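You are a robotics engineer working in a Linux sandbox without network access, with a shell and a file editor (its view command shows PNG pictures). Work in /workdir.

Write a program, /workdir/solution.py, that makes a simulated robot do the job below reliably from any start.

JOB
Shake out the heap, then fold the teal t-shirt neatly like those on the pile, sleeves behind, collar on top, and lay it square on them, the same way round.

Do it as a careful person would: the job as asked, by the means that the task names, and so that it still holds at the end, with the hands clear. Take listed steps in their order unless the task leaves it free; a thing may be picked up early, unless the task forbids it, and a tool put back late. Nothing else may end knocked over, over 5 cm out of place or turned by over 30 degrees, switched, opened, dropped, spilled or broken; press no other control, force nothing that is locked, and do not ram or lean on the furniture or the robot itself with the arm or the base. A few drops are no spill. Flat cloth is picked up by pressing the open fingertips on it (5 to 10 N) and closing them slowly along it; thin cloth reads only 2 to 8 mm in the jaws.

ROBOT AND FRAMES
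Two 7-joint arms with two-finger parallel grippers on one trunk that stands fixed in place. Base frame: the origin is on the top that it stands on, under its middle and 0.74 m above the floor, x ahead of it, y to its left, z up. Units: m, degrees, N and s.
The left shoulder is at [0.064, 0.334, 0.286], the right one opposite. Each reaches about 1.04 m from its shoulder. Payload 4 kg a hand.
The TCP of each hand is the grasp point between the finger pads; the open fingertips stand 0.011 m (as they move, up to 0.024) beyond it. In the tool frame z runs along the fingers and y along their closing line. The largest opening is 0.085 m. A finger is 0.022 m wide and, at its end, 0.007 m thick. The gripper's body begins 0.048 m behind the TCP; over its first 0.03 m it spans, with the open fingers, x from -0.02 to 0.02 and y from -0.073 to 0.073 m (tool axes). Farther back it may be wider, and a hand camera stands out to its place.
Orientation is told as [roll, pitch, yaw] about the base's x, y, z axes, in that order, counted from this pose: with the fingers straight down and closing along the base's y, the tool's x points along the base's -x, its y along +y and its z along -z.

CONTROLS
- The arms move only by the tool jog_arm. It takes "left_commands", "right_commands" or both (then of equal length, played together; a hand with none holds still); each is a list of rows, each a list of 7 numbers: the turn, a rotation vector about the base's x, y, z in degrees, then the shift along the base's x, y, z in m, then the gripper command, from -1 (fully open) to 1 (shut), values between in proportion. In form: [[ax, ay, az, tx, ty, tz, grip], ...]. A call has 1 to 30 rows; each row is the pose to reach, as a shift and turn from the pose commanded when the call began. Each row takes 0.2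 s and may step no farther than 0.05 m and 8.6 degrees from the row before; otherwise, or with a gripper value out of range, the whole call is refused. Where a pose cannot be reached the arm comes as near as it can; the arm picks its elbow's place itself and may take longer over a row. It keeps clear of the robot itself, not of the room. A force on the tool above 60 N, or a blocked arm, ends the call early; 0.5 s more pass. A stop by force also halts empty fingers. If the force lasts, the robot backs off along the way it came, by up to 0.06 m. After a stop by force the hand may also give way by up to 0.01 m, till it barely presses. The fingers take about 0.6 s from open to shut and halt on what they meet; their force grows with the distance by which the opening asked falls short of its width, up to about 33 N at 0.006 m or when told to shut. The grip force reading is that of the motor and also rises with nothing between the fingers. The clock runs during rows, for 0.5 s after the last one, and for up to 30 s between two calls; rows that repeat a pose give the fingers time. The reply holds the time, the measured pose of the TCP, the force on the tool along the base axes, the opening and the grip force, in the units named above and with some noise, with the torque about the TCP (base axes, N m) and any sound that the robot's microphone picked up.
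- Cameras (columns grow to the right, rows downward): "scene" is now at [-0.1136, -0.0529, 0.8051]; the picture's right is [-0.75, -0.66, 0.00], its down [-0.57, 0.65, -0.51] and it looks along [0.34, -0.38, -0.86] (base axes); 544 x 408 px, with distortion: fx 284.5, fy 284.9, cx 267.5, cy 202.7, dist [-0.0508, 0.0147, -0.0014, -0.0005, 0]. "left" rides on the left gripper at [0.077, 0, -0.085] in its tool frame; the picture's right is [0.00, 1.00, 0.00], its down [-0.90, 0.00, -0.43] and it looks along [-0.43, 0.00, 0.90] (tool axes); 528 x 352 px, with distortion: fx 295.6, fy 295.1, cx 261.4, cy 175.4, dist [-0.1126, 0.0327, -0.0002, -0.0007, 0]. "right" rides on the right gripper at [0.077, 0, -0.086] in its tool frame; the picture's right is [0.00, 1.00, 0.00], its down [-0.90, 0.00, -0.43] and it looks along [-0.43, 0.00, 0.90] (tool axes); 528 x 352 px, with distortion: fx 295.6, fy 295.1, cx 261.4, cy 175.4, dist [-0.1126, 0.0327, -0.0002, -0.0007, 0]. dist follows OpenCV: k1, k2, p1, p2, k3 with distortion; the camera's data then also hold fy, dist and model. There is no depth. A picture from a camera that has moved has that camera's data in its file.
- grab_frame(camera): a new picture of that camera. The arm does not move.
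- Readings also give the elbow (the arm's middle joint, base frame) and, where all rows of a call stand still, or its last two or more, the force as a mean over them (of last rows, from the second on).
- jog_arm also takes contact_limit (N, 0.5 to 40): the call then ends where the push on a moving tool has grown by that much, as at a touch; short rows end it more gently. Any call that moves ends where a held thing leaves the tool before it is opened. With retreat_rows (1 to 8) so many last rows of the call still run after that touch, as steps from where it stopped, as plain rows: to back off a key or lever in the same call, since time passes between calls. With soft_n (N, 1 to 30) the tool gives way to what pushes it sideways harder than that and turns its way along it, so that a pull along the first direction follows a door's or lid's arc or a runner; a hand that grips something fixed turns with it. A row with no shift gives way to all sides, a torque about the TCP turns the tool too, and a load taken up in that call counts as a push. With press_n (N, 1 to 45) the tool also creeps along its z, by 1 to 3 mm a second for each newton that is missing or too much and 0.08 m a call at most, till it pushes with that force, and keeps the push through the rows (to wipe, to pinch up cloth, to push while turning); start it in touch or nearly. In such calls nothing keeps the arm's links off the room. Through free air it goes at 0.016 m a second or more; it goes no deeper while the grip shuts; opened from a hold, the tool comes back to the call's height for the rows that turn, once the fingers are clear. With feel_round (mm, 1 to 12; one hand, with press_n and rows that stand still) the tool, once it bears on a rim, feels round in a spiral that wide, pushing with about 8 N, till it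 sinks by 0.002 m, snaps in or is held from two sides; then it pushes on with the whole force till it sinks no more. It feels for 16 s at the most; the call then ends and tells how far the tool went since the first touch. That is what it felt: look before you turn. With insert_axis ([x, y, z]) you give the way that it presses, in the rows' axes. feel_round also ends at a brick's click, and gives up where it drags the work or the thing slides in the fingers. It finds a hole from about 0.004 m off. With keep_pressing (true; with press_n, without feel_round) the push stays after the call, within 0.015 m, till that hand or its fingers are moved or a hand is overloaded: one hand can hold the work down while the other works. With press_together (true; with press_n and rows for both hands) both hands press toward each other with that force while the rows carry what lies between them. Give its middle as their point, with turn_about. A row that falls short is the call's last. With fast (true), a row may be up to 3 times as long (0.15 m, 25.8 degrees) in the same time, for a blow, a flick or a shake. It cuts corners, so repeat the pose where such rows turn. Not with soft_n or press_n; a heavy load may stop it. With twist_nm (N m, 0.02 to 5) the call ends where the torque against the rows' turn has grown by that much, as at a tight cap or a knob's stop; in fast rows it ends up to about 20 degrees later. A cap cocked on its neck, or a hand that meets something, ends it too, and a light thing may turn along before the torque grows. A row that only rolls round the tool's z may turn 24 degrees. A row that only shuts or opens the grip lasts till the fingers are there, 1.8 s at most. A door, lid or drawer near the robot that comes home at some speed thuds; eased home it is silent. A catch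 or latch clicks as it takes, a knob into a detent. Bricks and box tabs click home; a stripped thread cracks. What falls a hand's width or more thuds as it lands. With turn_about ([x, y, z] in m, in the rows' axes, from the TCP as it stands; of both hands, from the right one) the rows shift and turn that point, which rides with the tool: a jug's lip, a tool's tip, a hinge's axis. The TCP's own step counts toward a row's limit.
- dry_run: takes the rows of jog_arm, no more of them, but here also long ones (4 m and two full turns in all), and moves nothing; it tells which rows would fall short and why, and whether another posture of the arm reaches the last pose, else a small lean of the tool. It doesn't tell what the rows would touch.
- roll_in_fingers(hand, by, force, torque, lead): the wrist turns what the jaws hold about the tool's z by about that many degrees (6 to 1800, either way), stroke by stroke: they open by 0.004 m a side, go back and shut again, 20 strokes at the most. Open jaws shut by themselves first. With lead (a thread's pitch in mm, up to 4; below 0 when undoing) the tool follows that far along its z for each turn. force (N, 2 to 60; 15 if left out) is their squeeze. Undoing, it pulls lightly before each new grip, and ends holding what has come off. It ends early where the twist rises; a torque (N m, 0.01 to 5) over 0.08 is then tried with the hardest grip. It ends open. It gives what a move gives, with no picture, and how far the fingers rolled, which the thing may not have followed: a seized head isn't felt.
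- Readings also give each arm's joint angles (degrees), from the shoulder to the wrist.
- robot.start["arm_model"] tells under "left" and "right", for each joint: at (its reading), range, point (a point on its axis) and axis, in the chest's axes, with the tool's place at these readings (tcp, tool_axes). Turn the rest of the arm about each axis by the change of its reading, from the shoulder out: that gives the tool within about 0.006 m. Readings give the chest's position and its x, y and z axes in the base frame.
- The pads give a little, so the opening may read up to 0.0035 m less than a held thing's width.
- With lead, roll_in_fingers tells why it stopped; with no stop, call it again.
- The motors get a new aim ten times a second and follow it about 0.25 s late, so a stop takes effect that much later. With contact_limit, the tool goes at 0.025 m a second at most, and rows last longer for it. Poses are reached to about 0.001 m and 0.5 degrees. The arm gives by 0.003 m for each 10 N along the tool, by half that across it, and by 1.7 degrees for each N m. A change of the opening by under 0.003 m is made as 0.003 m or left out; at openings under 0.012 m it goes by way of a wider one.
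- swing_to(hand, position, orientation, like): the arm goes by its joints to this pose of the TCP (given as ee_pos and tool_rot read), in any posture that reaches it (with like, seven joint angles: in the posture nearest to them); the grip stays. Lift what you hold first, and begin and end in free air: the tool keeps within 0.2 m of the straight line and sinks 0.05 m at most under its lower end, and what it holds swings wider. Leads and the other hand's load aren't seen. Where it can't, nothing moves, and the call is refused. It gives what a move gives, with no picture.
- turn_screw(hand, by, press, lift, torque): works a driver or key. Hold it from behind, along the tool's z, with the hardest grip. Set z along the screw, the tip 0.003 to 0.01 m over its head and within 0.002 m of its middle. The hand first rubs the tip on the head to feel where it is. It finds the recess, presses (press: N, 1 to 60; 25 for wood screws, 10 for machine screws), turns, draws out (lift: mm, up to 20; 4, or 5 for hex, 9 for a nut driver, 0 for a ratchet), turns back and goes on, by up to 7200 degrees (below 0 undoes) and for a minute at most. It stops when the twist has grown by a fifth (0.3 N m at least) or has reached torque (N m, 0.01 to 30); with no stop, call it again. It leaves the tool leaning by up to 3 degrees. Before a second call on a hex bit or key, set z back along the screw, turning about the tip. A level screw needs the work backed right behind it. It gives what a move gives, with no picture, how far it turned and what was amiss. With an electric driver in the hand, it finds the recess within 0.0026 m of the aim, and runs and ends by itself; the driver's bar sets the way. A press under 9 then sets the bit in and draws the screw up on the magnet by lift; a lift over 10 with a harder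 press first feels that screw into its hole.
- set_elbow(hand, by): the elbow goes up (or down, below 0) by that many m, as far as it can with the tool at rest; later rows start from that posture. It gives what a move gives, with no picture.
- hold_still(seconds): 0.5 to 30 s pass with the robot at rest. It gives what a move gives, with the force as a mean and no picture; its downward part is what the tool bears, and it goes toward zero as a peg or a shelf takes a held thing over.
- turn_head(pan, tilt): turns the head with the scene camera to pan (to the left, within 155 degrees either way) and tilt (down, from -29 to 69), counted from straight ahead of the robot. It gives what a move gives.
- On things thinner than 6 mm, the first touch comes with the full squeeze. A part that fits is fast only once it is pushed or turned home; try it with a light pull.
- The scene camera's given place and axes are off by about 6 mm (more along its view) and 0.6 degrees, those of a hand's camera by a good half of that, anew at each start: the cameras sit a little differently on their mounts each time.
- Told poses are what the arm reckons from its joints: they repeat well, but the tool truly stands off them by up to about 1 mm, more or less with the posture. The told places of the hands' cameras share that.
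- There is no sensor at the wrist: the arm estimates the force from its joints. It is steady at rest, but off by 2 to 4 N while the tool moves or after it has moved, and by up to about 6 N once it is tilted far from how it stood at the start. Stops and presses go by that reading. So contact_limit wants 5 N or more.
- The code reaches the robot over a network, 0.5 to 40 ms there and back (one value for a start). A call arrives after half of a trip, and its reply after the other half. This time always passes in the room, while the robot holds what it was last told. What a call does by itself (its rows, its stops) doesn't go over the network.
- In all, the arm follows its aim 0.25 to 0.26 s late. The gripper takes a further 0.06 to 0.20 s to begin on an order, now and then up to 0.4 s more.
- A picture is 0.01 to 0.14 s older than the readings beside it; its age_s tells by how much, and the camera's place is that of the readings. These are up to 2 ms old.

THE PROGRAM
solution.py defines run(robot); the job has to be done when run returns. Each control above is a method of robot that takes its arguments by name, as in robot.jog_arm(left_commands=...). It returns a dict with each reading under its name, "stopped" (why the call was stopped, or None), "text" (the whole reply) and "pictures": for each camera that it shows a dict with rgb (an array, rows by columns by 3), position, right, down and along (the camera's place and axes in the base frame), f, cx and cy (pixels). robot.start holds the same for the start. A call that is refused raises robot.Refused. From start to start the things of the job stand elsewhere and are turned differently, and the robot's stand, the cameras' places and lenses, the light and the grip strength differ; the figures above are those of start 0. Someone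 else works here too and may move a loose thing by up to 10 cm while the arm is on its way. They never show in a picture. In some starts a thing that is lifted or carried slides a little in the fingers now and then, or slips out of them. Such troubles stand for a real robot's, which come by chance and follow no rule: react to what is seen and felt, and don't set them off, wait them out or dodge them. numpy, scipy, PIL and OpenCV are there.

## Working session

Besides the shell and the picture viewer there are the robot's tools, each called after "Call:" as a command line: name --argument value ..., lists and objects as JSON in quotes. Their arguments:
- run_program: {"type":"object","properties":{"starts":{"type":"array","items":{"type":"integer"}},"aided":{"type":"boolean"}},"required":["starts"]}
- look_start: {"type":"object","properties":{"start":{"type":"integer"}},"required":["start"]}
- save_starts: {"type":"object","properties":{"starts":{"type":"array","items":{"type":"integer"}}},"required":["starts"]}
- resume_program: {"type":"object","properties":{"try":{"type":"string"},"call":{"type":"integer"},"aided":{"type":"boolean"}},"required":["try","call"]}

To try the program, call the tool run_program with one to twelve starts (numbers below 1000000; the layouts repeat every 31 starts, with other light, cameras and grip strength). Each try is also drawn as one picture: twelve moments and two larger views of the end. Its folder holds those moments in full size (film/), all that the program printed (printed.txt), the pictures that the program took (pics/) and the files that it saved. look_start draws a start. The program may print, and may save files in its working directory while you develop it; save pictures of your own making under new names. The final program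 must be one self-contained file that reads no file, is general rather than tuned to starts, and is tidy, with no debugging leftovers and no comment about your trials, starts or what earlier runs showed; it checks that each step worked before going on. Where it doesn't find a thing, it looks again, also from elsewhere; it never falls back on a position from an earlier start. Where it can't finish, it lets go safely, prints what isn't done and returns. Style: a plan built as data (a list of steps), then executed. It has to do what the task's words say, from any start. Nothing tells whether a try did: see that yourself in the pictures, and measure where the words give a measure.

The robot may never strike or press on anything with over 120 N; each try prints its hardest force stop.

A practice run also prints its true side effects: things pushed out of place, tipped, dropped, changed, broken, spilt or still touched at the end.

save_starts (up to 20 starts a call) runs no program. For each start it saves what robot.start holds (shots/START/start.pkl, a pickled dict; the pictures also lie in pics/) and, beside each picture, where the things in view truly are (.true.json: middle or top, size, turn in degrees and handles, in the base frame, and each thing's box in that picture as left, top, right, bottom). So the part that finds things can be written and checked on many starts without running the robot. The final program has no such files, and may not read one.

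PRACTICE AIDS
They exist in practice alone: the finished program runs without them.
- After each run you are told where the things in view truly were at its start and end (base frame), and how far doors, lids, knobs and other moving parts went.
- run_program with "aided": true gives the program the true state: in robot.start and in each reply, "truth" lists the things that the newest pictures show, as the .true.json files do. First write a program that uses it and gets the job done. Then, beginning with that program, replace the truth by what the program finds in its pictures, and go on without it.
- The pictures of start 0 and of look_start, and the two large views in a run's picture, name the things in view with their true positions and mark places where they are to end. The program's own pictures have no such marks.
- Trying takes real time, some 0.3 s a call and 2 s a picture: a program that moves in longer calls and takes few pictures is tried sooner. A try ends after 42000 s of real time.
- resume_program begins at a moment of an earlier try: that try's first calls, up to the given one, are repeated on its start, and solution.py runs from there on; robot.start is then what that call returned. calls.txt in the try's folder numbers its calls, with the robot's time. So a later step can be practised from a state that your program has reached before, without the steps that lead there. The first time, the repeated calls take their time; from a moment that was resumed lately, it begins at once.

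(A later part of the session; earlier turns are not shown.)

```bash
cd /workdir; cat src/d_vision.py src/g_plan.py; cat src/build.sh; cat dev/mf.py
```

```text
# ---------------------------------------------------------------- seeing

CLOTH_HEIGHT = 0.008        # of a lying edge, as seen from above
NECKLINE = np.array([(0, 0.009), (0.025, 0.007), (0.047, 0), (0.058, 0.009), (0.085, 0.021)])   # out, down
SHIRT_SHAPE = np.array([(-0.21, 0.055), (-0.19, 0.095), (-0.15, 0.17), (-0.1, 0.215), (-0.04, 0.2),
                        (-0.02, 0.16), (0.22, 0.16)])       # from its middle to the hem, and out


def behind_fingers(x, y):
    """Which rays of a hand camera may end on its open fingers."""
    return ((y > 0.10 + 0.6 * np.maximum(np.abs(x) - 0.49, 0))
            & (np.abs(x) > 0.28 + 0.45 * np.maximum(y - 0.28, 0)))


class Picture:
    """A camera's picture, and which of its pixels aren't covered by the robot."""

    def __init__(self, data, balls, radii, on_hand, error=(0.0, 0.0)):
        self.data, self.axes = data, np.array([data['right'], data['down'], data['along']]).T
        self.position = data['position'] - self.axes[:, :2] @ error
        self.rgb = np.ascontiguousarray(data['rgb']).astype(np.float32)
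        height, width = self.rgb.shape[:2]
        self.clear = np.zeros((height, width), np.float32)
        self.clear[2:-2, 2:-2] = 1
        depths = (balls - self.position) @ self.axes[:, 2]
        for pixel, depth, radius in zip(self.pixels(balls), depths, radii):
            if depth > 0.15 and pixel[0] > -9999:
                size = data['f'] * radius / depth
                cv2.circle(self.clear, (int(pixel[0]), int(pixel[1])), int(1.15 * size), 0, -1)
        if on_hand:
            rows, columns = np.indices((height, width))
            self.clear[behind_fingers((columns - data['cx']) / data['f'],
                                      (rows - data['cy']) / data['f'])] = 0

    def pixels(self, points):
        data, local = self.data, (points - self.position) @ self.axes
        x, y = np.moveaxis(local[..., :2] / np.maximum(local[..., 2:], 1e-3), -1, 0)
        k1, k2, p1, p2, k3 = data.get('dist', np.zeros(5))
        r = x * x + y * y
        grown = 1 + r * (k1 + r * (k2 + r * k3))
        u = data['f'] * (x * grown + 2 * p1 * x * y + p2 * (r + 2 * x * x)) + data['cx']
        v = data.get('fy', data['f']) * (y * grown + p1 * (r + 2 * y * y) + 2 * p2 * x * y) + data['cy']
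        return np.where((r < 2.2)[..., None], np.stack([u, v], -1), -9999).astype(np.float32)


class TopView:
    """A picture redrawn from above on a level plane, in a frame's rows (s) and columns (t)."""

    def __init__(self, picture, frame, height=CLOTH_HEIGHT, half=0.42, cell=0.002):
        self.picture, self.frame, self.height, self.cell = picture, frame, height, cell
        self.ticks = np.arange(-half, half, cell)
        self.xy = frame.at(self.ticks[:, None], self.ticks[None, :])
        pixels = picture.pixels(lifted(self.xy, height))
        self.rgb = cv2.remap(picture.rgb, pixels, None, cv2.INTER_LINEAR)
        self.clear = cv2.remap(picture.clear, pixels, None, cv2.INTER_NEAREST) > 0
        self.inside = cv2.remap(np.ones_like(picture.clear), pixels, None, cv2.INTER_LINEAR) > 0.99
        red, green, blue = np.moveaxis(np.log(cv2.GaussianBlur(self.rgb, (0, 0), 0.8) + 6), -1, 0)
        self.green_over_red, self.green_over_blue = green - red, green - blue

    def morph(self, mask, operation, radius):
        size = 2 * max(1, round(radius / self.cell)) + 1
        disc = cv2.getStructuringElement(cv2.MORPH_ELLIPSE, (size, size))
        return cv2.morphologyEx(mask.astype(np.uint8), operation, disc) > 0

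    @cached_property
    def teal(self):
        """Cells of the shirts' colour, cut halfway between that and what lies around it."""
        cool = (self.green_over_red > 0.3) & (np.abs(self.green_over_blue) < 0.4) & self.inside
        core = self.morph(cool, cv2.MORPH_ERODE, 0.012)
        if not core.any():
            return core
        depth, hue = np.median(self.green_over_red[core]), np.median(self.green_over_blue[core])
        near = np.abs(self.green_over_blue - hue) < 0.3
        teal = (self.green_over_red > max(0.4 * depth, 0.2)) & near & self.inside
        return self.morph(teal, cv2.MORPH_OPEN, 0.004)

    @cached_property
    def cloth(self):
        """Teal cells, the print's blue, purple, red and green ones, and all that they enclose."""
        over_red, over_blue = self.green_over_red, self.green_over_blue
        vivid = ((over_blue < -0.3) | (over_red < -0.45) & (over_blue < 0.2)
                 | (over_red > 0.6) & (over_blue > 0.25))
        vivid = self.morph(vivid & self.clear, cv2.MORPH_OPEN, 0.004)
        vivid &= self.morph(self.teal, cv2.MORPH_DILATE, 0.025)
        closed, bridged = (self.morph(self.teal | vivid, cv2.MORPH_CLOSE, gap) for gap in (0.004, 0.01))
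        return ndimage.binary_fill_holes(closed | bridged & self.morph(vivid, cv2.MORPH_DILATE, 0.016))

    @cached_property
    def printed(self):
        return self.morph(self.cloth & ~self.teal & self.clear, cv2.MORPH_OPEN, 0.008)

    @cached_property
    def lower_print(self):
        """The print's blue, purple and red dots, which nothing on the table looks like."""
        return self.morph(self.printed & (self.green_over_blue < 0.2), cv2.MORPH_OPEN, 0.006)

    def pieces(self, mask, least=0.002):
        """The connected parts of a mask that have some area, largest first."""
        labels, _ = ndimage.label(mask)
        areas = np.bincount(labels.ravel())[1:] * self.cell ** 2
        return [labels == i + 1 for i in np.argsort(-areas) if areas[i] > least]

    def garments(self):
        """The cloth, parted into the things that it makes up even if they touch; largest first."""
        cores, count = ndimage.label(self.morph(self.cloth, cv2.MORPH_ERODE, 0.04))
        joined_up, _ = ndimage.label(self.cloth)
        nearest = cores[tuple(ndimage.distance_transform_edt(
            cores == 0, return_distances=False, return_indices=True))]
        parts = [(nearest == i) & np.isin(joined_up, joined_up[cores == i])
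                 for i in range(1, count + 1)]
        return sorted(parts, key=lambda part: -part.sum())

    def area(self, mask):
        return mask.sum() * self.cell ** 2

    def places_at(self, height):
        """Where the rays through the cells meet another level."""
        eye = self.picture.position
        return eye[:2] + (self.xy - eye[:2]) * (eye[2] - height) / (eye[2] - self.height)

    def covered_by(self, box, margin):
        """The cells that a box stands on or hides."""
        return np.any([box.outside(self.places_at(z)) < margin
                       for z in (self.height, box.top / 2, box.top)], 0)

    def detail(self):
        """The fine changes of brightness and colour."""
        layers = np.dstack([np.log(self.rgb.mean(-1) + 6), self.green_over_red, self.green_over_blue])
        fine, coarse = (cv2.GaussianBlur(layers, (0, 0), blur / self.cell) for blur in (0.003, 0.008))
        return np.clip(fine - coarse, -0.15, 0.15) * self.morph(self.clear, cv2.MORPH_ERODE, 0.015)[..., None]

    def shift_from(self, other, most=0.035):
        """By how much things lie elsewhere than in another view, and how alike the two are then."""
        cells = round(most / self.cell)
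        fits = cv2.matchTemplate(self.detail(), other.detail()[cells:-cells, cells:-cells], cv2.TM_CCORR_NORMED)
        shift = self.cell * (np.array(np.unravel_index(fits.argmax(), fits.shape)) - cells)
        return self.frame.at(*shift) - self.frame.origin, fits.max()

    def locate(self, earlier, about, share=100):
        """Where an earlier view's frame must lie for its print, or its lower share, to fall on this one's."""
        rows = earlier.frame.of(earlier.xy)[0]
        dots = earlier.printed & (rows <= np.percentile(rows[earlier.printed], share))
        cells = earlier.morph(dots, cv2.MORPH_DILATE, 0.008)[::2, ::2]
        s, t = earlier.frame.of(earlier.xy[::2, ::2][cells])
        now = np.dstack([self.green_over_red, self.green_over_blue])
        then = np.dstack([earlier.green_over_red, earlier.green_over_blue])[::2, ::2][cells]
        now, then = now - np.median(now[self.teal], 0), then - np.median(
            np.dstack([earlier.green_over_red, earlier.green_over_blue])[earlier.teal], 0)
        best, ticks = about, np.arange(-6, 7)
        for shift, turn in ((0.012, 6.0), (0.002, 1.0)):
            origins = best.at(shift * ticks[:, None], shift * ticks[None, :]).reshape(-1, 1, 2)
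            angles = best.angle + turn * ticks
            misfit = np.array([
                np.minimum(norm(self.sample(now, Frame(origins, angle).at(s, t)) - then), 0.8).mean(-1)
                for angle in angles])
            i, j = np.unravel_index(misfit.argmin(), misfit.shape)
            best = Frame(origins[j, 0], angles[i])
        return best, misfit.min()

    def outline(self, mask):
        """The edge of a mask's largest part, anticlockwise, about a cell from point to point."""
        contours, _ = cv2.findContours(mask.astype(np.uint8), cv2.RETR_EXTERNAL, cv2.CHAIN_APPROX_NONE)
        columns, rows = max(contours, key=cv2.contourArea)[:, 0].T
        points = ndimage.gaussian_filter1d(self.xy[rows, columns], 1.2, axis=0, mode='wrap')
        x, y = points.T
        return points if (x * np.roll(y, -1) - y * np.roll(x, -1)).sum() > 0 else points[::-1]

    def sample(self, mask, xy):
        index = np.round((np.stack(self.frame.of(xy)) - self.ticks[0]) / self.cell).astype(int)
        return mask[tuple(np.clip(index, 0, len(self.ticks) - 1))]


@dataclass
class Corner:
    point: np.ndarray
    inward: np.ndarray


def corners(outline, reach=11):
    """The outward corners of an outline."""
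    before, after = (unit(np.roll(outline, shift, 0) - outline) for shift in (reach, -reach))
    angle = (bearing(before) - bearing(after)) % 360
    sharp = (angle == ndimage.minimum_filter1d(angle, 2 * reach, mode='wrap')) & (angle < 150)
    return [Corner(outline[i], unit(before[i] + after[i])) for i in np.flatnonzero(sharp)]


def fit_box(outline, angle, swing=10):
    """The rectangle round an outline, turned from the given angle till the sides run along it."""
    def crookedness(way):
        s, t = Frame(np.zeros(2), way).of(outline)
        total = 0.0
        for along, across in ((s, t), (t, s)):
            middle = np.abs(across - (across.max() + across.min()) / 2) < 0.38 * np.ptp(across)
            high = along > (along.max() + along.min()) / 2
            total += sum(((side - side.mean()) ** 2).sum()
                         for side in (along[middle & ~high], along[middle & high]) if len(side))
        return total
    frame = Frame(np.zeros(2), min(angle + np.arange(-swing, swing + 0.1, 0.5), key=crookedness))
    low, high = np.percentile(frame.of(outline), (0.5, 99.5), axis=1)
    return Box(frame.at(*(low + high) / 2), frame.angle, *(high - low))


def find_neck(outline, flat):
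    """The middle of a flat shirt's collar: where its upper edge best follows a neckline."""
    s, t = flat.of(outline)
    ticks, across, middles = (np.arange(-most, most + 1e-3, 0.002) for most in (0.16, 0.08, 0.07))
    edge = np.where(np.abs(t - ticks[:, None]) < 0.002, s, s.min() + 0.1).min(-1)
    necklines = [np.interp(np.abs(across) / wider, *NECKLINE.T) + slant * across
                 for wider in (0.85, 1.0, 1.15) for slant in np.linspace(-0.16, 0.16, 17)]
    misfit = np.interp(middles[:, None] + across, ticks, edge) - np.array(necklines)[:, None]
    misfit = np.minimum(np.abs(misfit - np.median(misfit, -1, keepdims=True)), 0.008)
    return flat.at(s.min(), middles[misfit.mean(-1).min(0).argmin()])


def hem_way(view, shirt, assumed=0.0, trust=0.0):
    """The way from collar to hem at which a shirt's shape covers most of some cells."""
    points = view.xy[::4, ::4][shirt[::4, ::4]]
    shifts = np.array(list(itertools.product(np.arange(-3, 4) * 0.015, repeat=2)))

    def covered(turn):
        s, t = Frame(points.mean(0) + shifts[:, None], assumed + turn).of(points)
        return (np.abs(t) < np.interp(s, *SHIRT_SHAPE.T, 0, 0)).mean(-1).max() + trust * (abs(turn) < 20)
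    return assumed + max(np.arange(-180, 180, 15), key=covered)


def table_edges(picture, angle):
    """The rectangle at this angle whose edges best part the wooden top from the floor."""
    view = TopView(picture, Frame(np.zeros(2), angle), 0.0, half=1.1, cell=0.005)
    red_less, blue_less = view.green_over_red, view.green_over_blue
    yellow = blue_less + 1.5 * red_less
    teal = view.morph((red_less > 0.45) & view.inside, cv2.MORPH_OPEN, 0.01)
    ring = (view.morph(teal, cv2.MORPH_DILATE, 0.05) & ~view.morph(teal, cv2.MORPH_DILATE, 0.015)
            & view.inside)
    wood = np.percentile(blue_less[ring], 80)
    wooden = (blue_less > wood - 0.22) & (red_less < 0.12) & view.inside
    beyond = view.inside & (red_less < 0.15)
    steps = {}
    for axis, sign in itertools.product((0, 1), (-1, 1)):
        def moved(image, cells):
            return np.roll(image, sign * cells, axis)
        step = (moved(yellow, 2) + moved(yellow, 3) - moved(yellow, -2) - moved(yellow, -3)) / 2
        step = np.clip(step, -0.12, 0.12) * (
            moved(wooden, 2) & moved(wooden, 3) & moved(beyond, -2) & moved(beyond, -3)
            & (moved(blue_less, -2) > wood / 3))
        steps[axis, sign] = step.T if axis else step
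    cells, middle = np.argwhere(teal), len(view.ticks) // 2
    cells = cells[np.abs(cells - np.median(cells, 0)).max(1) < 72]
    inner_low = np.minimum(np.percentile(cells, 3, axis=0), middle - 12).astype(int)
    inner_high = np.maximum(np.percentile(cells, 97, axis=0) - 4, middle + 12).astype(int)
    low, high, support = np.maximum(inner_low - 32, 0), inner_high + 16, np.zeros((2, 2))
    for axis in (0, 1) * 3:
        down, up = (steps[axis, sign][:, low[1 - axis]:high[1 - axis]].sum(1) for sign in (-1, 1))
        low[axis] = 5 + np.argmax(down[5:inner_low[axis]])
        high[axis] = inner_high[axis] + np.argmax(up[inner_high[axis]:-5])
        support[:, axis] = down[low[axis]], up[high[axis]]
    ends = view.ticks[np.array([low, high])]
    unseen = support.argmin()           # the far end is out of sight, and other things may stand there
    ends.flat[unseen] = -0.15 if unseen < 2 else 0.15
    return (support.sum() - support.min(),
            Box(view.frame.at(*ends.mean(0)), angle, *(ends[1] - ends[0])))


def find_table(picture):
    def best(angles):
        return max((table_edges(picture, angle) for angle in angles), key=lambda pair: pair[0])[1]
    return best(best(np.arange(-44, 46, 2.0)).angle + np.arange(-1.5, 1.6, 0.5))


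def farthest(values, places, place):
    """The most of an outline's positive values at a place across it; NaN where it has a gap."""
    near = (np.abs(places - place) < 0.004) & (values > 0.03)
    return values[near].max() if near.any() else np.nan


# ---------------------------------------------------------------- the plan

@dataclass
class Step:
    name: str
    aim: str
    action: object
    fallback: str               # the step to go back to, unless the trouble names another
    arguments: tuple = ()
    needed: object = bool       # whether the job, as it stands, calls for the step


def beside_pile(job):
    """Where there is no room beside it, the shirt is folded on the pile itself."""
    return not job.on_pile


def carried_there(job):
    return job.collar and job.on_pile and not raised_by(job.pile, job.flat)


PLAN = [
    Step('ready', 'bring the arms into their working posture', Job.rest, 'cameras'),
    Step('cameras', "find how the hands' cameras sit", Job.calibrate, 'find'),
    Step('find', 'find the heap and the pile', Job.find, 'find'),
    Step('unstack', 'take a badly folded shirt off the pile', Job.unstack, 'find', needed=carried_there),
    Step('unfold', 'undo a fold that went wrong', Job.unfold, 'shake', needed=lambda job: job.collar),
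    Step('shake', 'shake out the heap', Job.shake_out, 'shake'),
    Step('room', 'have the pile where it stood', Job.return_pile, 'spread', needed=lambda job: job.home),
    Step('spread', 'lay the shirt out face down', Job.spread, 'shake'),
    Step('measure', 'see that it lies flat', Job.measure_flat, 'shake'),
    Step('left side', 'fold one side and its sleeve onto the back', Job.fold_side, 'measure', (1,)),
    Step('right side', 'fold the other side onto the back', Job.fold_side, 'unfold', (-1,)),
    Step('trim', 'tuck in what sticks out', Job.trim, 'half'),
    Step('half', 'fold it in half, collar on top', Job.fold_half, 'unfold'),
    Step('fetch', 'have the pile within reach of both hands', Job.fetch_pile, 'fetch', needed=beside_pile),
    Step('size', "see that it has the pile's size", Job.measure_folded, 'unfold', needed=beside_pile),
    Step('top', 'see how it lies on the pile', Job.measure_stacked, 'unfold', needed=lambda job: job.on_pile),
    Step('stack', 'lift it by its fold and lay it square on the pile', Job.stack, 'size'),
    Step('check', 'see that it lies square on the pile', Job.check_stack, 'unstack'),
    Step('return', 'leave the pile where it stood', Job.return_pile, 'return', needed=lambda job: job.home),
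    Step('clear', 'take the hands away', Job.rest, 'clear'),
]
MOST_SETBACKS = 15
PATIENCE = 1800             # seconds, after which a setback ends the work


def attempt(job, step):
    try:
        if step.needed(job):
            step.action(job, *step.arguments)
    except (ValueError, IndexError) as error:       # an edge was measured where none is to be seen
        raise Trouble("I can't make sense of what I see", 'find') from error


def run(robot):
    job, names = Job(robot), [step.name for step in PLAN]
    index = setbacks = 0
    while index < len(PLAN):
        step = PLAN[index]
        try:
            attempt(job, step)
            index, job.deeper = index + 1, 0.0
        except Trouble as trouble:
            setbacks += 1
            with suppress(Trouble):
                job.let_go()
            if setbacks > MOST_SETBACKS or job.rig.state['time_s'] > PATIENCE:
                with suppress(Trouble):
                    job.return_pile()
                left = [later.aim for later in PLAN[index:] if later.needed(job)]
                print(f'Giving up, as {trouble}. Not done:', '; '.join(left))
                return
            if isinstance(trouble, Missed) and job.deeper < 0.03:
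                job.deeper += 0.012
            else:
                index, job.deeper = names.index(trouble.then or step.fallback), 0.0
#!/bin/bash
# build.sh            -> clean solution.py ; build.sh dev [variant.py] -> with logging
cd /workdir/src
cat a_head.py b_arm.py c_robot.py d_vision.py e_routes.py f_steps.py g_plan.py > /tmp/sol.py
if [ "$1" = dev ]; then
python3 - "$2" <<'P'
import sys
ids=open('/workdir/dev/piles.py').read().split('\n')[0][4:]
open('/tmp/sol.py','a').write(open('z_dev.py').read().replace('@IDS@',ids)+(open(sys.argv[1]).read() if sys.argv[1] else ''))
P
fi
cp /tmp/sol.py ../solution.py; python3 -m py_compile ../solution.py && wc -l ../solution.py; rm -rf ../__pycache__
from t_state import *
def diag(j,tag):
    try: j.measure_flat(); r='ok'
    except Trouble as e: r=str(e)
    outs=np.array([[j.out(k,s) for s in (0.06,0.12,0.18,0.25,0.3,0.36)] for k in (1,-1)])
    print(tag,r,'len %.3f'%np.mean([j.hem_at(k,0.1) for k in (1,-1)]),'raised %.3f'%raised_by(j.pile,j.flat),'neck s %.3f'%j.pile.of(j.flat.origin)[0],'hem s %.3f'%(j.pile.of(j.laid.origin)[0]),(1000*outs).round().tolist())
def with_pic(j,P):
    def look(points,angle=0.0,height=CLOTH_HEIGHT,shun=None):
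        j.view=TopView(P,Frame((points.min(0)+points.max(0))/2,angle),height); return j.view,'left'
    j.look=look; return j
if __name__=='__main__':
  for n in (113,119,159,164,210,299,303,345):
    diag(with_pic(state('037_start677','measure'),pic(glob.glob('../runs/041_start801/pics/%03d_*.png'%n)[0])),n)
  for d in sorted(glob.glob('../runs/03[5-8]_*')+glob.glob('../runs/040*')):
    r=os.path.basename(d); b=state(r,'left side')
    if b and b.on_pile: diag(with_pic(state(r,'measure'),b.view.picture),r[-3:]+' L%d'%(int(r[-3:])%31))
```

```bash
cd /workdir; cp solution.py old/ctx22a/solution.py; ls runs/041_start805; cat runs/041_start805/printed.txt | head; wc -l runs/041_start805/calls.txt; grep -n -i -E "stop|force|block" runs/041_start805/calls.txt | cut -c1-260 | head -40; head -5 runs/041_start805/calls.txt | cut -c1-300
```

```text
calls.txt
film
film.png
pics
printed.txt
solution.py
133 runs/041_start805/calls.txt
1 7.8 s swing_to
2 15.7 s swing_to
3 15.7 s grab_frame
4 24.6 s swing_to
5 26.7 s swing_to
```

```bash
cd /workdir; cat src/b_arm.py src/c_robot.py
```

```text
# ---------------------------------------------------------------- arm model
# A pose is [x, y, z, yaw, lean x, lean y]: the TCP of the upright hand, the side that its
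# camera is on (the fingers close across it) and the angle by which it leans on its fingertips.

SHOULDER = {'left': np.array([0.06, 0.33, 0.286]), 'right': np.array([0.06, -0.33, 0.286])}
UPPER_ARM, FOREARM, HAND_LENGTH = 0.421, 0.314, 0.3095
FINGERTIPS = 0.018                          # where they hold cloth, beyond the TCP
HAND_CAMERA = np.array([0.077, 0.0, -0.085])
HAND_CAMERA_AXES = np.array([[0, 1, 0], [-0.9, 0, -0.43], [-0.43, 0, 0.9]]).T
HAND_BALLS = np.array([                     # x, y, z in the tool frame, and radius
    [0, 0.018, 0, 0.014], [0, -0.018, 0, 0.014], [0, 0.036, -0.058, 0.026],
    [0, -0.036, -0.058, 0.026], [0.083, 0, -0.097, 0.032], [0, 0, -0.11, 0.045],
    [0, 0, -0.175, 0.047], [0, 0, -0.24, 0.047], [0, 0, -0.31, 0.052]])
ALONG_FOREARM, ALONG_UPPER_ARM = np.arange(1, 5)[:, None] / 4, np.arange(1, 6)[:, None] / 5
ARM_RADII = np.r_[HAND_BALLS[:, 3], np.full(9, 0.053)]
WARY_RADII = np.r_[HAND_BALLS[:, 3], np.full(9, 0.068)]     # the elbows may drift
POSTS = np.array([[0, 0, 0.057], [0.06, 0.33, 0.048], [0.06, -0.33, 0.048]])    # x, y, radius
BODY_BALLS = np.array(
    [[0, 0, z, 0.058] for z in (0.02, 0.07, 0.12)]
    + [[-0.27 * (z - 0.14), 0, z, 0.04] for z in np.arange(0.19, 0.85, 0.08)]
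    + [[x, y, z, 0.061] for x, y, _ in POSTS[1:] for z in (0.03, 0.09, 0.15, 0.21)])
BALKED = {hand: [] for hand in HANDS}       # the balls of each arm at poses that it didn't reach

LEANS = {
    'fixed': np.zeros((1, 2)),
    'pinch': np.arange(-30, 31, 6)[:, None] * np.array([1.0, 0.0]),     # both tips stay level
    'free': np.vstack([np.zeros((1, 2))] + [
        size * heading(np.arange(count) * 360 / count)
        for size, count in ((11, 8), (22, 8), (35, 12), (50, 12))])}
TOO_HARD = 20.0


@dataclass
class Key:
    """A waypoint of one hand; `freedom` and `slack` tell how its lean and yaw may vary."""
    point: np.ndarray
    yaw: float
    gap: float = 0.0
    lean: np.ndarray = field(default_factory=lambda: np.zeros(2))
    freedom: str = 'free'
    slack: float = 0.0
    step: float = 0.045
    slide: np.ndarray = field(default_factory=lambda: np.zeros(2))     # while the fingers shut
    stiff: float = 0.0      # how far beyond the fingertips the held cloth follows their lean
    sense: float = 1.0      # -1 once that cloth is turned over, which mirrors a pinch that is askew


def tool_axes(pose):
    """The tool's axes, as the columns of a matrix."""
    c, s = np.moveaxis(heading(pose[..., 3]), -1, 0)
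    o = np.zeros_like(c)
    upright = np.stack([c, s, o, s, -c, o, o, o, o - 1], -1).reshape(c.shape + (3, 3))
    tilt = np.radians(np.stack([-pose[..., 5], pose[..., 4], o], -1)).reshape(-1, 3)
    return Rotation.from_rotvec(tilt).as_matrix().reshape(upright.shape) @ upright


def tcp_shift(axes):
    """How far the TCP moves as the hand leans over."""
    return -FINGERTIPS * (axes[..., 2] + UP)


def tcp_of(pose):
    return pose[..., :3] + tcp_shift(tool_axes(pose))


def ramp(value, easy, limit):
    """A cost that starts at `easy`, is 1 at `limit` and rises steeply beyond it."""
    v = np.maximum((value - easy) / (limit - easy), 0)
    return np.minimum(v, 1) ** 2 + 3 * TOO_HARD * np.maximum(v - 1, 0)


def gap_between(balls, radii, others, other_radii):
    """The least distance between two sets of balls."""
    square = ((balls ** 2).sum(-1)[..., None] + (others ** 2).sum(-1)[..., None, :]
              - 2 * balls @ np.swapaxes(others, -1, -2))
    return (np.sqrt(np.maximum(square, 0)) - radii[:, None] - other_radii).min((-1, -2))


class Arm:
    """One arm, elbow up, at an array of poses."""

    def __init__(self, hand, pose):
        axes, shoulder = tool_axes(pose), SHOULDER[hand]
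        tcp = pose[..., :3] + tcp_shift(axes)
        wrist = tcp - HAND_LENGTH * axes[..., 2]
        self.span = norm(wrist - shoulder)
        self.radius = norm((wrist - shoulder)[..., :2])
        out = unit(wrist - shoulder)
        d = np.clip(self.span, 0.12, UPPER_ARM + FOREARM - 1e-3)[..., None]
        foot = (UPPER_ARM ** 2 - FOREARM ** 2 + d * d) / (2 * d)
        rise = np.sqrt(np.maximum(UPPER_ARM ** 2 - foot ** 2, 0))
        self.elbow = shoulder + foot * out + rise * unit(UP - out * out[..., 2:])
        along = (unit(wrist - self.elbow) * axes[..., 2]).sum(-1)
        self.bend = np.degrees(np.arccos(np.clip(along, -1, 1)))
        side = np.cross(UP, out)
        self.twist = np.degrees(np.arctan2((side * axes[..., 0]).sum(-1),
                                           -(side * axes[..., 1]).sum(-1)))
        self.hand, self.shoulder, self.wrist, self.fingers = hand, shoulder, wrist, axes[..., 2]
        self.lean = norm(pose[..., 4:6])
        wrist, elbow = wrist[..., None, :], self.elbow[..., None, :]
        self.balls = np.concatenate([
            tcp[..., None, :] + HAND_BALLS[:, :3] @ np.swapaxes(axes, -1, -2),
            wrist + ALONG_FOREARM * (elbow - wrist),
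            elbow + ALONG_UPPER_ARM * (shoulder - elbow)], -2)

    def joints(self):
        """The joint angles, from the shoulder to the wrist, but for a lean to the side."""
        mirror, way = np.sign(self.shoulder[1]), bearing(self.wrist - self.shoulder)
        links = np.array([self.elbow - self.shoulder, self.wrist - self.elbow, self.fingers])
        tilts = np.degrees(np.arctan2(links[:, :2] @ heading(way), links[:, 2]))
        shoulder, elbow, wrist = wrap(np.diff(tilts, prepend=0))
        return [-mirror * way, shoulder, 0, elbow, 0, wrist, -mirror * self.twist]

    def strain(self, pile=None):
        """The cost of nearing a joint's end, the robot's body, the table or the pile."""
        body = gap_between(self.balls[..., :-4, :], ARM_RADII[:-4],
                           BODY_BALLS[:, :3], BODY_BALLS[:, 3])
        own = norm(self.balls[..., :7, :] - self.shoulder) - ARM_RADII[:7] - 0.07
        low, radii = self.balls[..., 2:6, :], ARM_RADII[2:6]
        ground = low[..., 2] - radii
        if pile is not None:
            ground = np.minimum(ground, np.maximum(ground - pile.top,
                                                   pile.outside(low[..., :2]) - radii))
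        return (ramp(self.span, 0.30, 0.262) + ramp(self.span, 0.66, 0.715)
                + ramp(self.bend, 100, 113) + ramp(self.radius, 0.25, 0.15)
                + ramp(np.abs(self.twist) + 0.4 * np.minimum(self.lean, 35), 122, 165)
                + ramp(body, 0.04, 0.012) + ramp(own.min(-1), 0.08, 0.03)
                + ramp(ground.min(-1), 0.025, 0.006)
                + TOO_HARD * sum(norm(self.balls - balls).max(-1) < 0.05 for balls in BALKED[self.hand]))

    def crowding(self, balls):
        """The cost of nearing the other arm."""
        return ramp(gap_between(self.balls, WARY_RADII, balls, WARY_RADII), 0.055, 0.018)


class Choices:
    """The poses that one hand may take at each of its keys."""

    def __init__(self, hand, keys, turn, skew, pile):
        count = len(LEANS['free'])
        self.poses = np.zeros((len(keys), count, 6))
        extras = np.zeros((len(keys), count))
        moves = unit(np.diff([key.point[:2] for key in keys[:1] + keys], axis=0))
        for poses, extra, key, move in zip(self.poses, extras, keys, moves):
            leans = np.resize(LEANS[key.freedom], (count, 2))
            yaw = key.yaw + skew * key.slack
            poses[:, :4] = *key.point, yaw + turn
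            poses[:, 4:] = Frame(key.lean, yaw).at(*leans.T)
            poses[:, :2] += key.stiff * np.sin(np.radians(poses[:, 4:] - key.lean))
            extra[:] = ((norm(leans) / (20 if key.freedom == 'pinch' else 50)) ** 2
                        + (skew * key.slack / 50) ** 2)
            if key.gap and key.freedom == 'free':       # fingers that point ahead would hook the cloth
                extra += 2 * ramp(-poses[:, 4:] @ move, 5, 28)
        self.arm = Arm(hand, self.poses)
        self.cost = self.arm.strain(pile) + extras + ramp(norm(self.poses[..., 4:]), 55, 72)
        before, after = self.poses[:-1, :, None], self.poses[1:, None, :]
        free = np.array([key.freedom != 'pinch' for key in keys[1:]])[:, None, None]
        room = 15 + 170 * free * norm(after[..., :3] - before[..., :3])
        wanted = np.diff([key.lean for key in keys], axis=0)[:, None, None]
        jump = np.abs(self.arm.twist[1:, None, :] - self.arm.twist[:-1, :, None]) > 110
        sway = (norm(after[..., 4:] - before[..., 4:] - wanted) / room) ** 2
        self.change = sway + sway ** 2 / 2 + 5 * TOO_HARD * jump

    def best(self, other=None):
        """The cheapest chain of poses: its cost, the poses and the arm's balls."""
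        cost = self.cost if other is None else self.cost + self.arm.crowding(other[:, None])
        total, back = cost[0], []
        for change, here in zip(self.change, cost[1:]):
            back.append((total[:, None] + change).argmin(0))
            total = (total[:, None] + change).min(0) + here
        chain = [total.argmin()]
        for step in reversed(back):
            chain.insert(0, step[chain[0]])
        index = np.arange(len(chain)), chain
        return total.min(), self.poses[index], self.arm.balls[index]


@dataclass
class Route:
    """Keys of one or both hands, played together, and the poses chosen for them."""
    keys: dict
    poses: dict
    cost: float


def solve(keys, pile=None, turns=(0, 180)):
    """Choose each hand's camera side and leans so that the arms stay at ease and apart."""
    def cheapest_first(picks):
        return sorted(picks, key=lambda pick: sum(chain[0] for _, chain in pick))

    options = []
    for hand in keys:
        skews = (-1, -0.5, 0, 0.5, 1) if any(key.slack for key in keys[hand]) else (0,)
        sides = [[Choices(hand, keys[hand], turn, skew, pile) for skew in skews] for turn in turns]
        options.append([[(choice, choice.best()) for choice in side] for side in sides])
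    best = Route(keys, {}, np.inf)
    for pick in cheapest_first(pick for sides in itertools.product(*options)
                               for pick in cheapest_first(itertools.product(*sides))[:7]):
        choices, alone = zip(*pick)
        least = sum(chain[0] for chain in alone)
        for first in range(len(pick)):      # the hand that gives way first
            if least + 3 * first >= best.cost:
                break
            chains = list(alone)
            if len(pick) == 2:
                for i in (first, 1 - first, first, 1 - first):
                    chains[i] = choices[i].best(chains[1 - i][2])
            cost = sum(chain[0] for chain in chains)
            if len(pick) == 2 and cost < best.cost:     # they mustn't meet between two keys either
                one, other = (Arm(hand, (chain[1][1:] + chain[1][:-1]) / 2) for hand, chain in zip(keys, chains))
                cost += np.maximum(one.crowding(other.balls) - TOO_HARD / 2, 0).sum()
            if cost < best.cost:
                best = Route(keys, {hand: chain[1] for hand, chain in zip(keys, chains)}, cost)
    return best


def solve_either(tracks, pile=None):
    """Solve one or two tracks of keys, giving each to the hand that suits it best."""
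    route = min((solve(dict(zip(hands, tracks)), pile)
                 for hands in itertools.permutations(HANDS, len(tracks))), key=lambda r: r.cost)
    if route.cost > 0.8 * TOO_HARD:         # then the fingers may close somewhat askew
        route = solve({hand: [replace(key, slack=30 * key.sense) for key in track]
                       for hand, track in route.keys.items()}, pile)
    return route

# ---------------------------------------------------------------- moving the robot

FULL_GAP = 0.085
HOVER = 0.17                # the least height at which an arm swings
PRESS, TOUCH, BUMP = 7.0, 8.0, 16.0
NO_GRIP, FIRM_GRIP = 1.5, 12.0
EMPTY_GAP, CLOTH_GAP = 0.0008, 0.02     # between these, shut fingers hold cloth
SHUT_TIPS = 0.021           # how far the shut fingers, pressed, reach beyond the TCP


def grip_command(gap):
    return float(np.clip(1 - 2 * gap / FULL_GAP, -1, 1))


def other_hand(hand):
    return HANDS[1 - HANDS.index(hand)]


def stride(a, b, step, turn):
    """How many rows it takes from one pose to the next."""
    return max(norm(b[:3] - a[:3]) / step, norm(b[3:6] - a[3:6]) / turn)


def shaded(eye, points, balls, radii):
    """Which points some balls hide from an eye."""
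    rays, offsets = unit(points - eye[..., None, :]), balls - eye[..., None, :]
    along = rays @ np.swapaxes(offsets, -1, -2)
    miss = (offsets ** 2).sum(-1)[..., None, :] - along ** 2
    return ((along > 0.15) & (miss < radii ** 2)).any(-1)


def view_poses(hand, points, heights=(0.38, 0.44, 0.5, 0.56)):
    """Poses from which a hand's camera looks down on some points, and their costs."""
    middle = (points.min(0) + points.max(0)) / 2
    home = unit(SHOULDER[hand][:2] - middle)
    yaw, height, shift = (v.ravel() for v in np.meshgrid(
        np.arange(0, 360, 20), heights, (-0.07, 0, 0.07, 0.15, 0.25)))
    eye = lifted(middle + shift[:, None] * home, height)
    lean = np.degrees(np.arctan2(shift, height))[:, None] * home - 18 * heading(yaw)
    poses = np.c_[eye, yaw, lean]
    axes = tool_axes(poses)
    poses[:, :3] -= axes @ HAND_CAMERA + tcp_shift(axes)
    local = (lifted(points, 0.0) - eye[:, None]) @ axes @ HAND_CAMERA_AXES
    x, y = np.moveaxis(local[..., :2] / np.maximum(local[..., 2:], 1e-3), -1, 0)
    arm = Arm(hand, poses)
    hidden = ((np.abs(x) > 0.86) | (np.abs(y) > 0.56) | behind_fingers(x, y)
              | shaded(eye, lifted(points, 0.0), arm.balls, ARM_RADII))
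    return poses, arm.strain() + 25 * hidden.mean(-1) + 7 * height + (shift / 0.09) ** 2


class Rig:
    """The robot, moved by poses and routes."""

    def __init__(self, robot):
        self.robot, self.state = robot, dict(robot.start)
        self.gap = {hand: self.state[hand + '_width'] for hand in HANDS}
        self.camera_error = {}      # by how much each is off to its right and down, in effect

    def call(self, name, **arguments):
        try:
            reply = getattr(self.robot, name)(**arguments)
        except self.robot.Refused as refusal:
            raise Trouble(f'the robot refused a move ({refusal})') from refusal
        self.state.update(reply)
        return reply

    def axes(self, hand):
        turn = Rotation.from_euler('xyz', self.state[hand + '_tool_rot'], degrees=True)
        return turn.as_matrix() * [-1, 1, -1]

    def pose(self, hand):
        axes = self.axes(hand)
        lean = np.degrees(np.arccos(np.clip(-axes[2, 2], -1, 1))) * unit(-axes[:2, 2])
        pose = np.r_[self.state[hand + '_ee_pos'] - tcp_shift(axes), 0, lean]
        x, y, _ = axes[:, 0] @ tool_axes(pose)
        pose[3] = -np.degrees(np.arctan2(y, x))
        return pose

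    def holds(self, hand):
        return self.gap[hand] == 0 and EMPTY_GAP < self.state[hand + '_width'] < CLOTH_GAP

    def play(self, rows, **options):
        """Play rows of pose and gap for one or both hands; tells why it stopped, if it did."""
        lead = 2                        # so many rows lead to the first one
        while count := len(next(iter(rows.values()))):
            size, commands = ceil(count / ceil(count / (31 - lead))), {}
            for hand, track in rows.items():
                turn = Rotation.from_matrix(tool_axes(track[:size]) @ self.axes(hand).T)
                moves = np.c_[turn.as_rotvec(degrees=True), tcp_of(track[:size]) - self.state[hand + '_ee_pos'],
                              [grip_command(gap) for gap in track[:size, 6]]]
                lead_in = np.linspace(np.r_[np.zeros(6), moves[0, 6]], moves[0], lead + 1)[1:-1]
                commands[hand + '_commands'] = lead_in.tolist() + moves.tolist()
                self.gap[hand] = track[size - 1, 6]
            if stopped := self.call('jog_arm', **commands, **options)['stopped']:
                return stopped
            misses = np.max([norm(track[:size, :3] - self.pose(hand)[:3]) for hand, track in rows.items()], 0)
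            if misses[-1] > 0.02:       # a row that falls short ends its call
                size, lead = misses.argmin() + 1, 4
            rows = {hand: track[size:] for hand, track in rows.items()}
        return None

    def arrive(self, rows, **options):
        stopped = self.play(rows, **options)
        if stopped:
            raise Trouble(f'a move was stopped ({stopped})')
        for hand, track in rows.items():
            if norm(track[-1, :3] - self.pose(hand)[:3]) > 0.02:
                BALKED[hand].append(Arm(hand, track[-1, :6]).balls)
                raise Trouble(f'the {hand} hand fell short')

    def rows(self, route, first=0, last=None):
        """Rows from where the hands are through some keys of a route."""
        rows = {hand: [] for hand in route.keys}
        now = {hand: self.pose(hand) for hand in route.keys}
        for hand, pose in now.items():
            yaw = route.poses[hand][first, 3]
            pose[3] = yaw + wrap(pose[3] - yaw)
        for i in range(len(next(iter(route.keys.values()))))[first:last]:
            count = 1 + int(max(stride(now[hand], route.poses[hand][i], keys[i].step,
                                       155 * keys[i].step) for hand, keys in route.keys.items()))
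            for hand, keys in route.keys.items():
                way = np.linspace(now[hand], route.poses[hand][i], count + 1)[1:]
                rows[hand] += [np.r_[pose, keys[i].gap] for pose in way]
                now[hand] = way[-1]
        return {hand: np.array(track) for hand, track in rows.items()}

    def follow(self, route, first=0, last=None, **options):
        self.arrive(self.rows(route, first, last), **options)

    def rests(self, hand):
        """Poses at which an idle hand may wait, the present one first."""
        centre = SHOULDER[hand][:2]
        return np.array([self.pose(hand)] + [[*(centre + 0.38 * heading(way)), 0.27, way, 0, 0]
                                             for way in np.sign(centre[1]) * np.array([0, 30, 60, 90])])

    def rest_beside(self, hand, balls, extra=0.0):
        """The nearest rest that keeps a hand clear of the other arm's balls, and its cost."""
        rests = self.rests(hand)
        room = gap_between(Arm(hand, rests[:, None]).balls, ARM_RADII, balls, ARM_RADII).min(-1)
        cost = ramp(room, 0.14, 0.06) + ramp(rests[:, 2], 0.12, 0.09) + extra + 0.1 * np.arange(len(rests))
        return rests[cost.argmin()], cost.min()

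    def elbow_drift(self, hand):
        return norm(Arm(hand, self.pose(hand)).elbow - self.state[hand + '_elbow'])

    def raise_elbows(self):
        """Undo the sideways drift that the elbows pick up as the wrists turn."""
        for hand in HANDS:
            if self.elbow_drift(hand) > 0.14:
                self.call('set_elbow', hand=hand, by=0.2)

    def swing(self, hand, pose):
        """Take an empty hand to a pose by its joints, elbow up; tells whether the way was free."""
        if np.allclose(pose[:3], self.pose(hand)[:3], atol=0.003) and self.elbow_drift(hand) < 0.1:
            if np.allclose(tool_axes(pose), self.axes(hand), atol=0.02):
                return True
        turn = Rotation.from_matrix(tool_axes(pose) * [-1, 1, -1])
        try:
            self.call('swing_to', hand=hand, position=tcp_of(pose).tolist(),
                      orientation=turn.as_euler('xyz', degrees=True).tolist(),
                      like=np.array(Arm(hand, pose).joints()).tolist())
        except Trouble:
            return False
        return norm(pose[:3] - self.pose(hand)[:3]) < 0.02

    def travel(self, goals):
        """Take the empty hands to their goals in turn, by way of their rests if they would meet."""
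        def crowded(hand):
            idle = other_hand(hand)
            return Arm(hand, goals[hand]).crowding(Arm(idle, self.pose(idle)).balls)
        for aside in ((), HANDS[:1], HANDS[1:], HANDS):
            for hand in aside:
                self.swing(hand, self.rests(hand)[2])
            first, second = sorted(HANDS, key=crowded)
            if self.swing(first, goals[first]):
                if self.swing(second, goals[second]):
                    return True
            elif self.swing(second, goals[second]) and self.swing(first, goals[first]):
                return True
        return False

    def approach(self, route):
        """Go to a route's first keys; a hand with no part in it waits out of the way."""
        if route.cost > 4 * TOO_HARD:
            raise Trouble('the cloth lies where the hands cannot get at it')
        goals = {hand: poses[0] for hand, poses in route.poses.items()}
        for hand in set(HANDS) - set(goals):
            busy = other_hand(hand)
            goals[hand] = self.rest_beside(hand, Arm(busy, route.poses[busy]).balls)[0]
        if not self.travel(goals):
            raise Trouble("the arms are in each other's way")

    def work_fingers(self, hands, gaps, rise=0.0):
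        rows = [[0, 0, 0, 0, 0, rise, grip_command(gap)] for gap in gaps]
        self.call('jog_arm', **{hand + '_commands': rows for hand in hands})
        self.gap.update({hand: gaps[-1] for hand in hands})

    def pinch(self, route, firm=True):
        """Come down from a route's first keys, press the fingertips on the cloth and close."""
        above = {hand: poses + np.r_[0.04 * UP, 0, 0, 0] for hand, poses in route.poses.items()}
        try:
            self.follow(replace(route, poses=above), 1, 2)
            self.follow(route, 1, 2, contact_limit=BUMP)
        except Trouble as trouble:
            raise Missed(str(trouble)) from trouble
        commands = {}
        for hand, keys in route.keys.items():
            shut = [[0, 0, 0, *keys[1].slide.tolist(), 0, 1]] * (2 if keys[1].slide.any() else 1)
            commands[hand + '_commands'] = [[0] * 6 + [grip_command(keys[1].gap)]] * 3 + shut
            self.gap[hand] = 0.0
        self.call('jog_arm', **commands, press_n=PRESS)
        untried = set(route.keys)
        while firm and (weak := {hand for hand in untried if self.state[hand + '_gripper_force'] < FIRM_GRIP}):
            self.work_fingers(weak, [0.0, 0.011, 0.0], 0.004)
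            untried -= weak
        for hand in route.keys:
            if not self.holds(hand) or firm and self.state[hand + '_gripper_force'] < NO_GRIP:
                raise Missed(f'the {hand} hand caught no cloth')

    def feel_height(self, xy):
        """The height of what lies at a place, by a light touch of the shut fingers."""
        heights = (HOVER + 0.02, HOVER - 0.04, SHUT_TIPS + 0.005, HOVER + 0.02)
        route = min((solve_either([[Key(lifted(xy, z), yaw, freedom='pinch') for z in heights]])
                     for yaw in (0, 45, 90, 135)), key=lambda option: option.cost)
        hand, = route.keys
        self.approach(route)
        self.work_fingers([hand], [0.0])
        self.follow(route, 1, 2)
        height = np.inf
        for _ in range(4):              # a stop counts once it comes twice at the same height
            before, touched = height, self.play(self.rows(route, 2, 3), contact_limit=TOUCH)
            height = self.pose(hand)[2] - SHUT_TIPS
            if not touched or before - height < 0.006:
                break
        self.follow(route, 3)
        return min(before, height + 0.002) if touched else 0.0

    def picture(self, camera):
        """A picture at rest; a hand's fingers are first opened to its sides."""
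        if camera in HANDS:
            self.work_fingers([camera], [FULL_GAP])
        data = self.call('grab_frame', camera=camera)['pictures'][camera]
        balls = np.vstack([Arm(hand, self.pose(hand)).balls for hand in HANDS] + [BODY_BALLS[:, :3]])
        return Picture(data, balls, np.r_[ARM_RADII, ARM_RADII, BODY_BALLS[:, 3]], camera in HANDS,
                       self.camera_error.get(camera, (0.0, 0.0)))

    def calibrate(self, hand, xy):
        """Find a hand camera's error from two looks at a place, with the hand turned round."""
        poses, cost = view_poses(hand, ring(xy, 0.12), heights=(0.5,))
        eyes = tcp_of(poses) + tool_axes(poses) @ HAND_CAMERA
        pairs = (cost[:, None] + cost + 8 * heading(poses[:, None, 3] - poses[:, 3])[..., 0]
                 + 1e4 * norm(eyes[:, None] - eyes))
        idle, views = other_hand(hand), []
        for i in np.unravel_index(pairs.argmin(), pairs.shape):
            if not self.travel({hand: poses[i], idle: self.rests(idle)[3]}):
                return
            views.append(TopView(self.picture(hand), Frame(xy, 0.0), half=0.24, cell=0.001))
        shift, likeness = views[1].shift_from(views[0])
        if likeness > 0.4:
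            turned = (views[1].picture.axes - views[0].picture.axes)[:, :2]
            self.camera_error[hand] = np.linalg.lstsq(turned, lifted(shift, 0.0), rcond=None)[0]

    def stand_over(self, points, shun=None):
        """Bring the hand camera with the best view of some points above them; tells whose."""
        options = []
        for hand in HANDS:
            poses, cost = view_poses(hand, points)
            now = self.pose(hand)
            cost = cost + norm(poses[:, :3] - now[:3]) + 6 * (hand == shun)
            cost += np.abs(Arm(hand, poses).twist - Arm(hand, now).twist) / 300
            idle, unlike = other_hand(hand), np.abs(wrap(poses[:, 3] - poses[cost.argmin(), 3])) > 50
            for i in (cost.argmin(), np.where(unlike, cost, np.inf).argmin()):
                eye = tcp_of(poses[i]) + tool_axes(poses[i]) @ HAND_CAMERA
                hidden = shaded(eye, lifted(points, 0.0), Arm(idle, self.rests(idle)).balls, ARM_RADII + 0.03)
                rest, more = self.rest_beside(idle, Arm(hand, poses[i, None]).balls, 30 * hidden.mean(-1))
                options.append((cost[i] + more, hand, {hand: poses[i], idle: rest}))
        for _, hand, goals in sorted(options, key=lambda option: option[0]):
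            if self.travel(goals):
                return hand
        raise Trouble("neither hand gets over the cloth to look at it")
```

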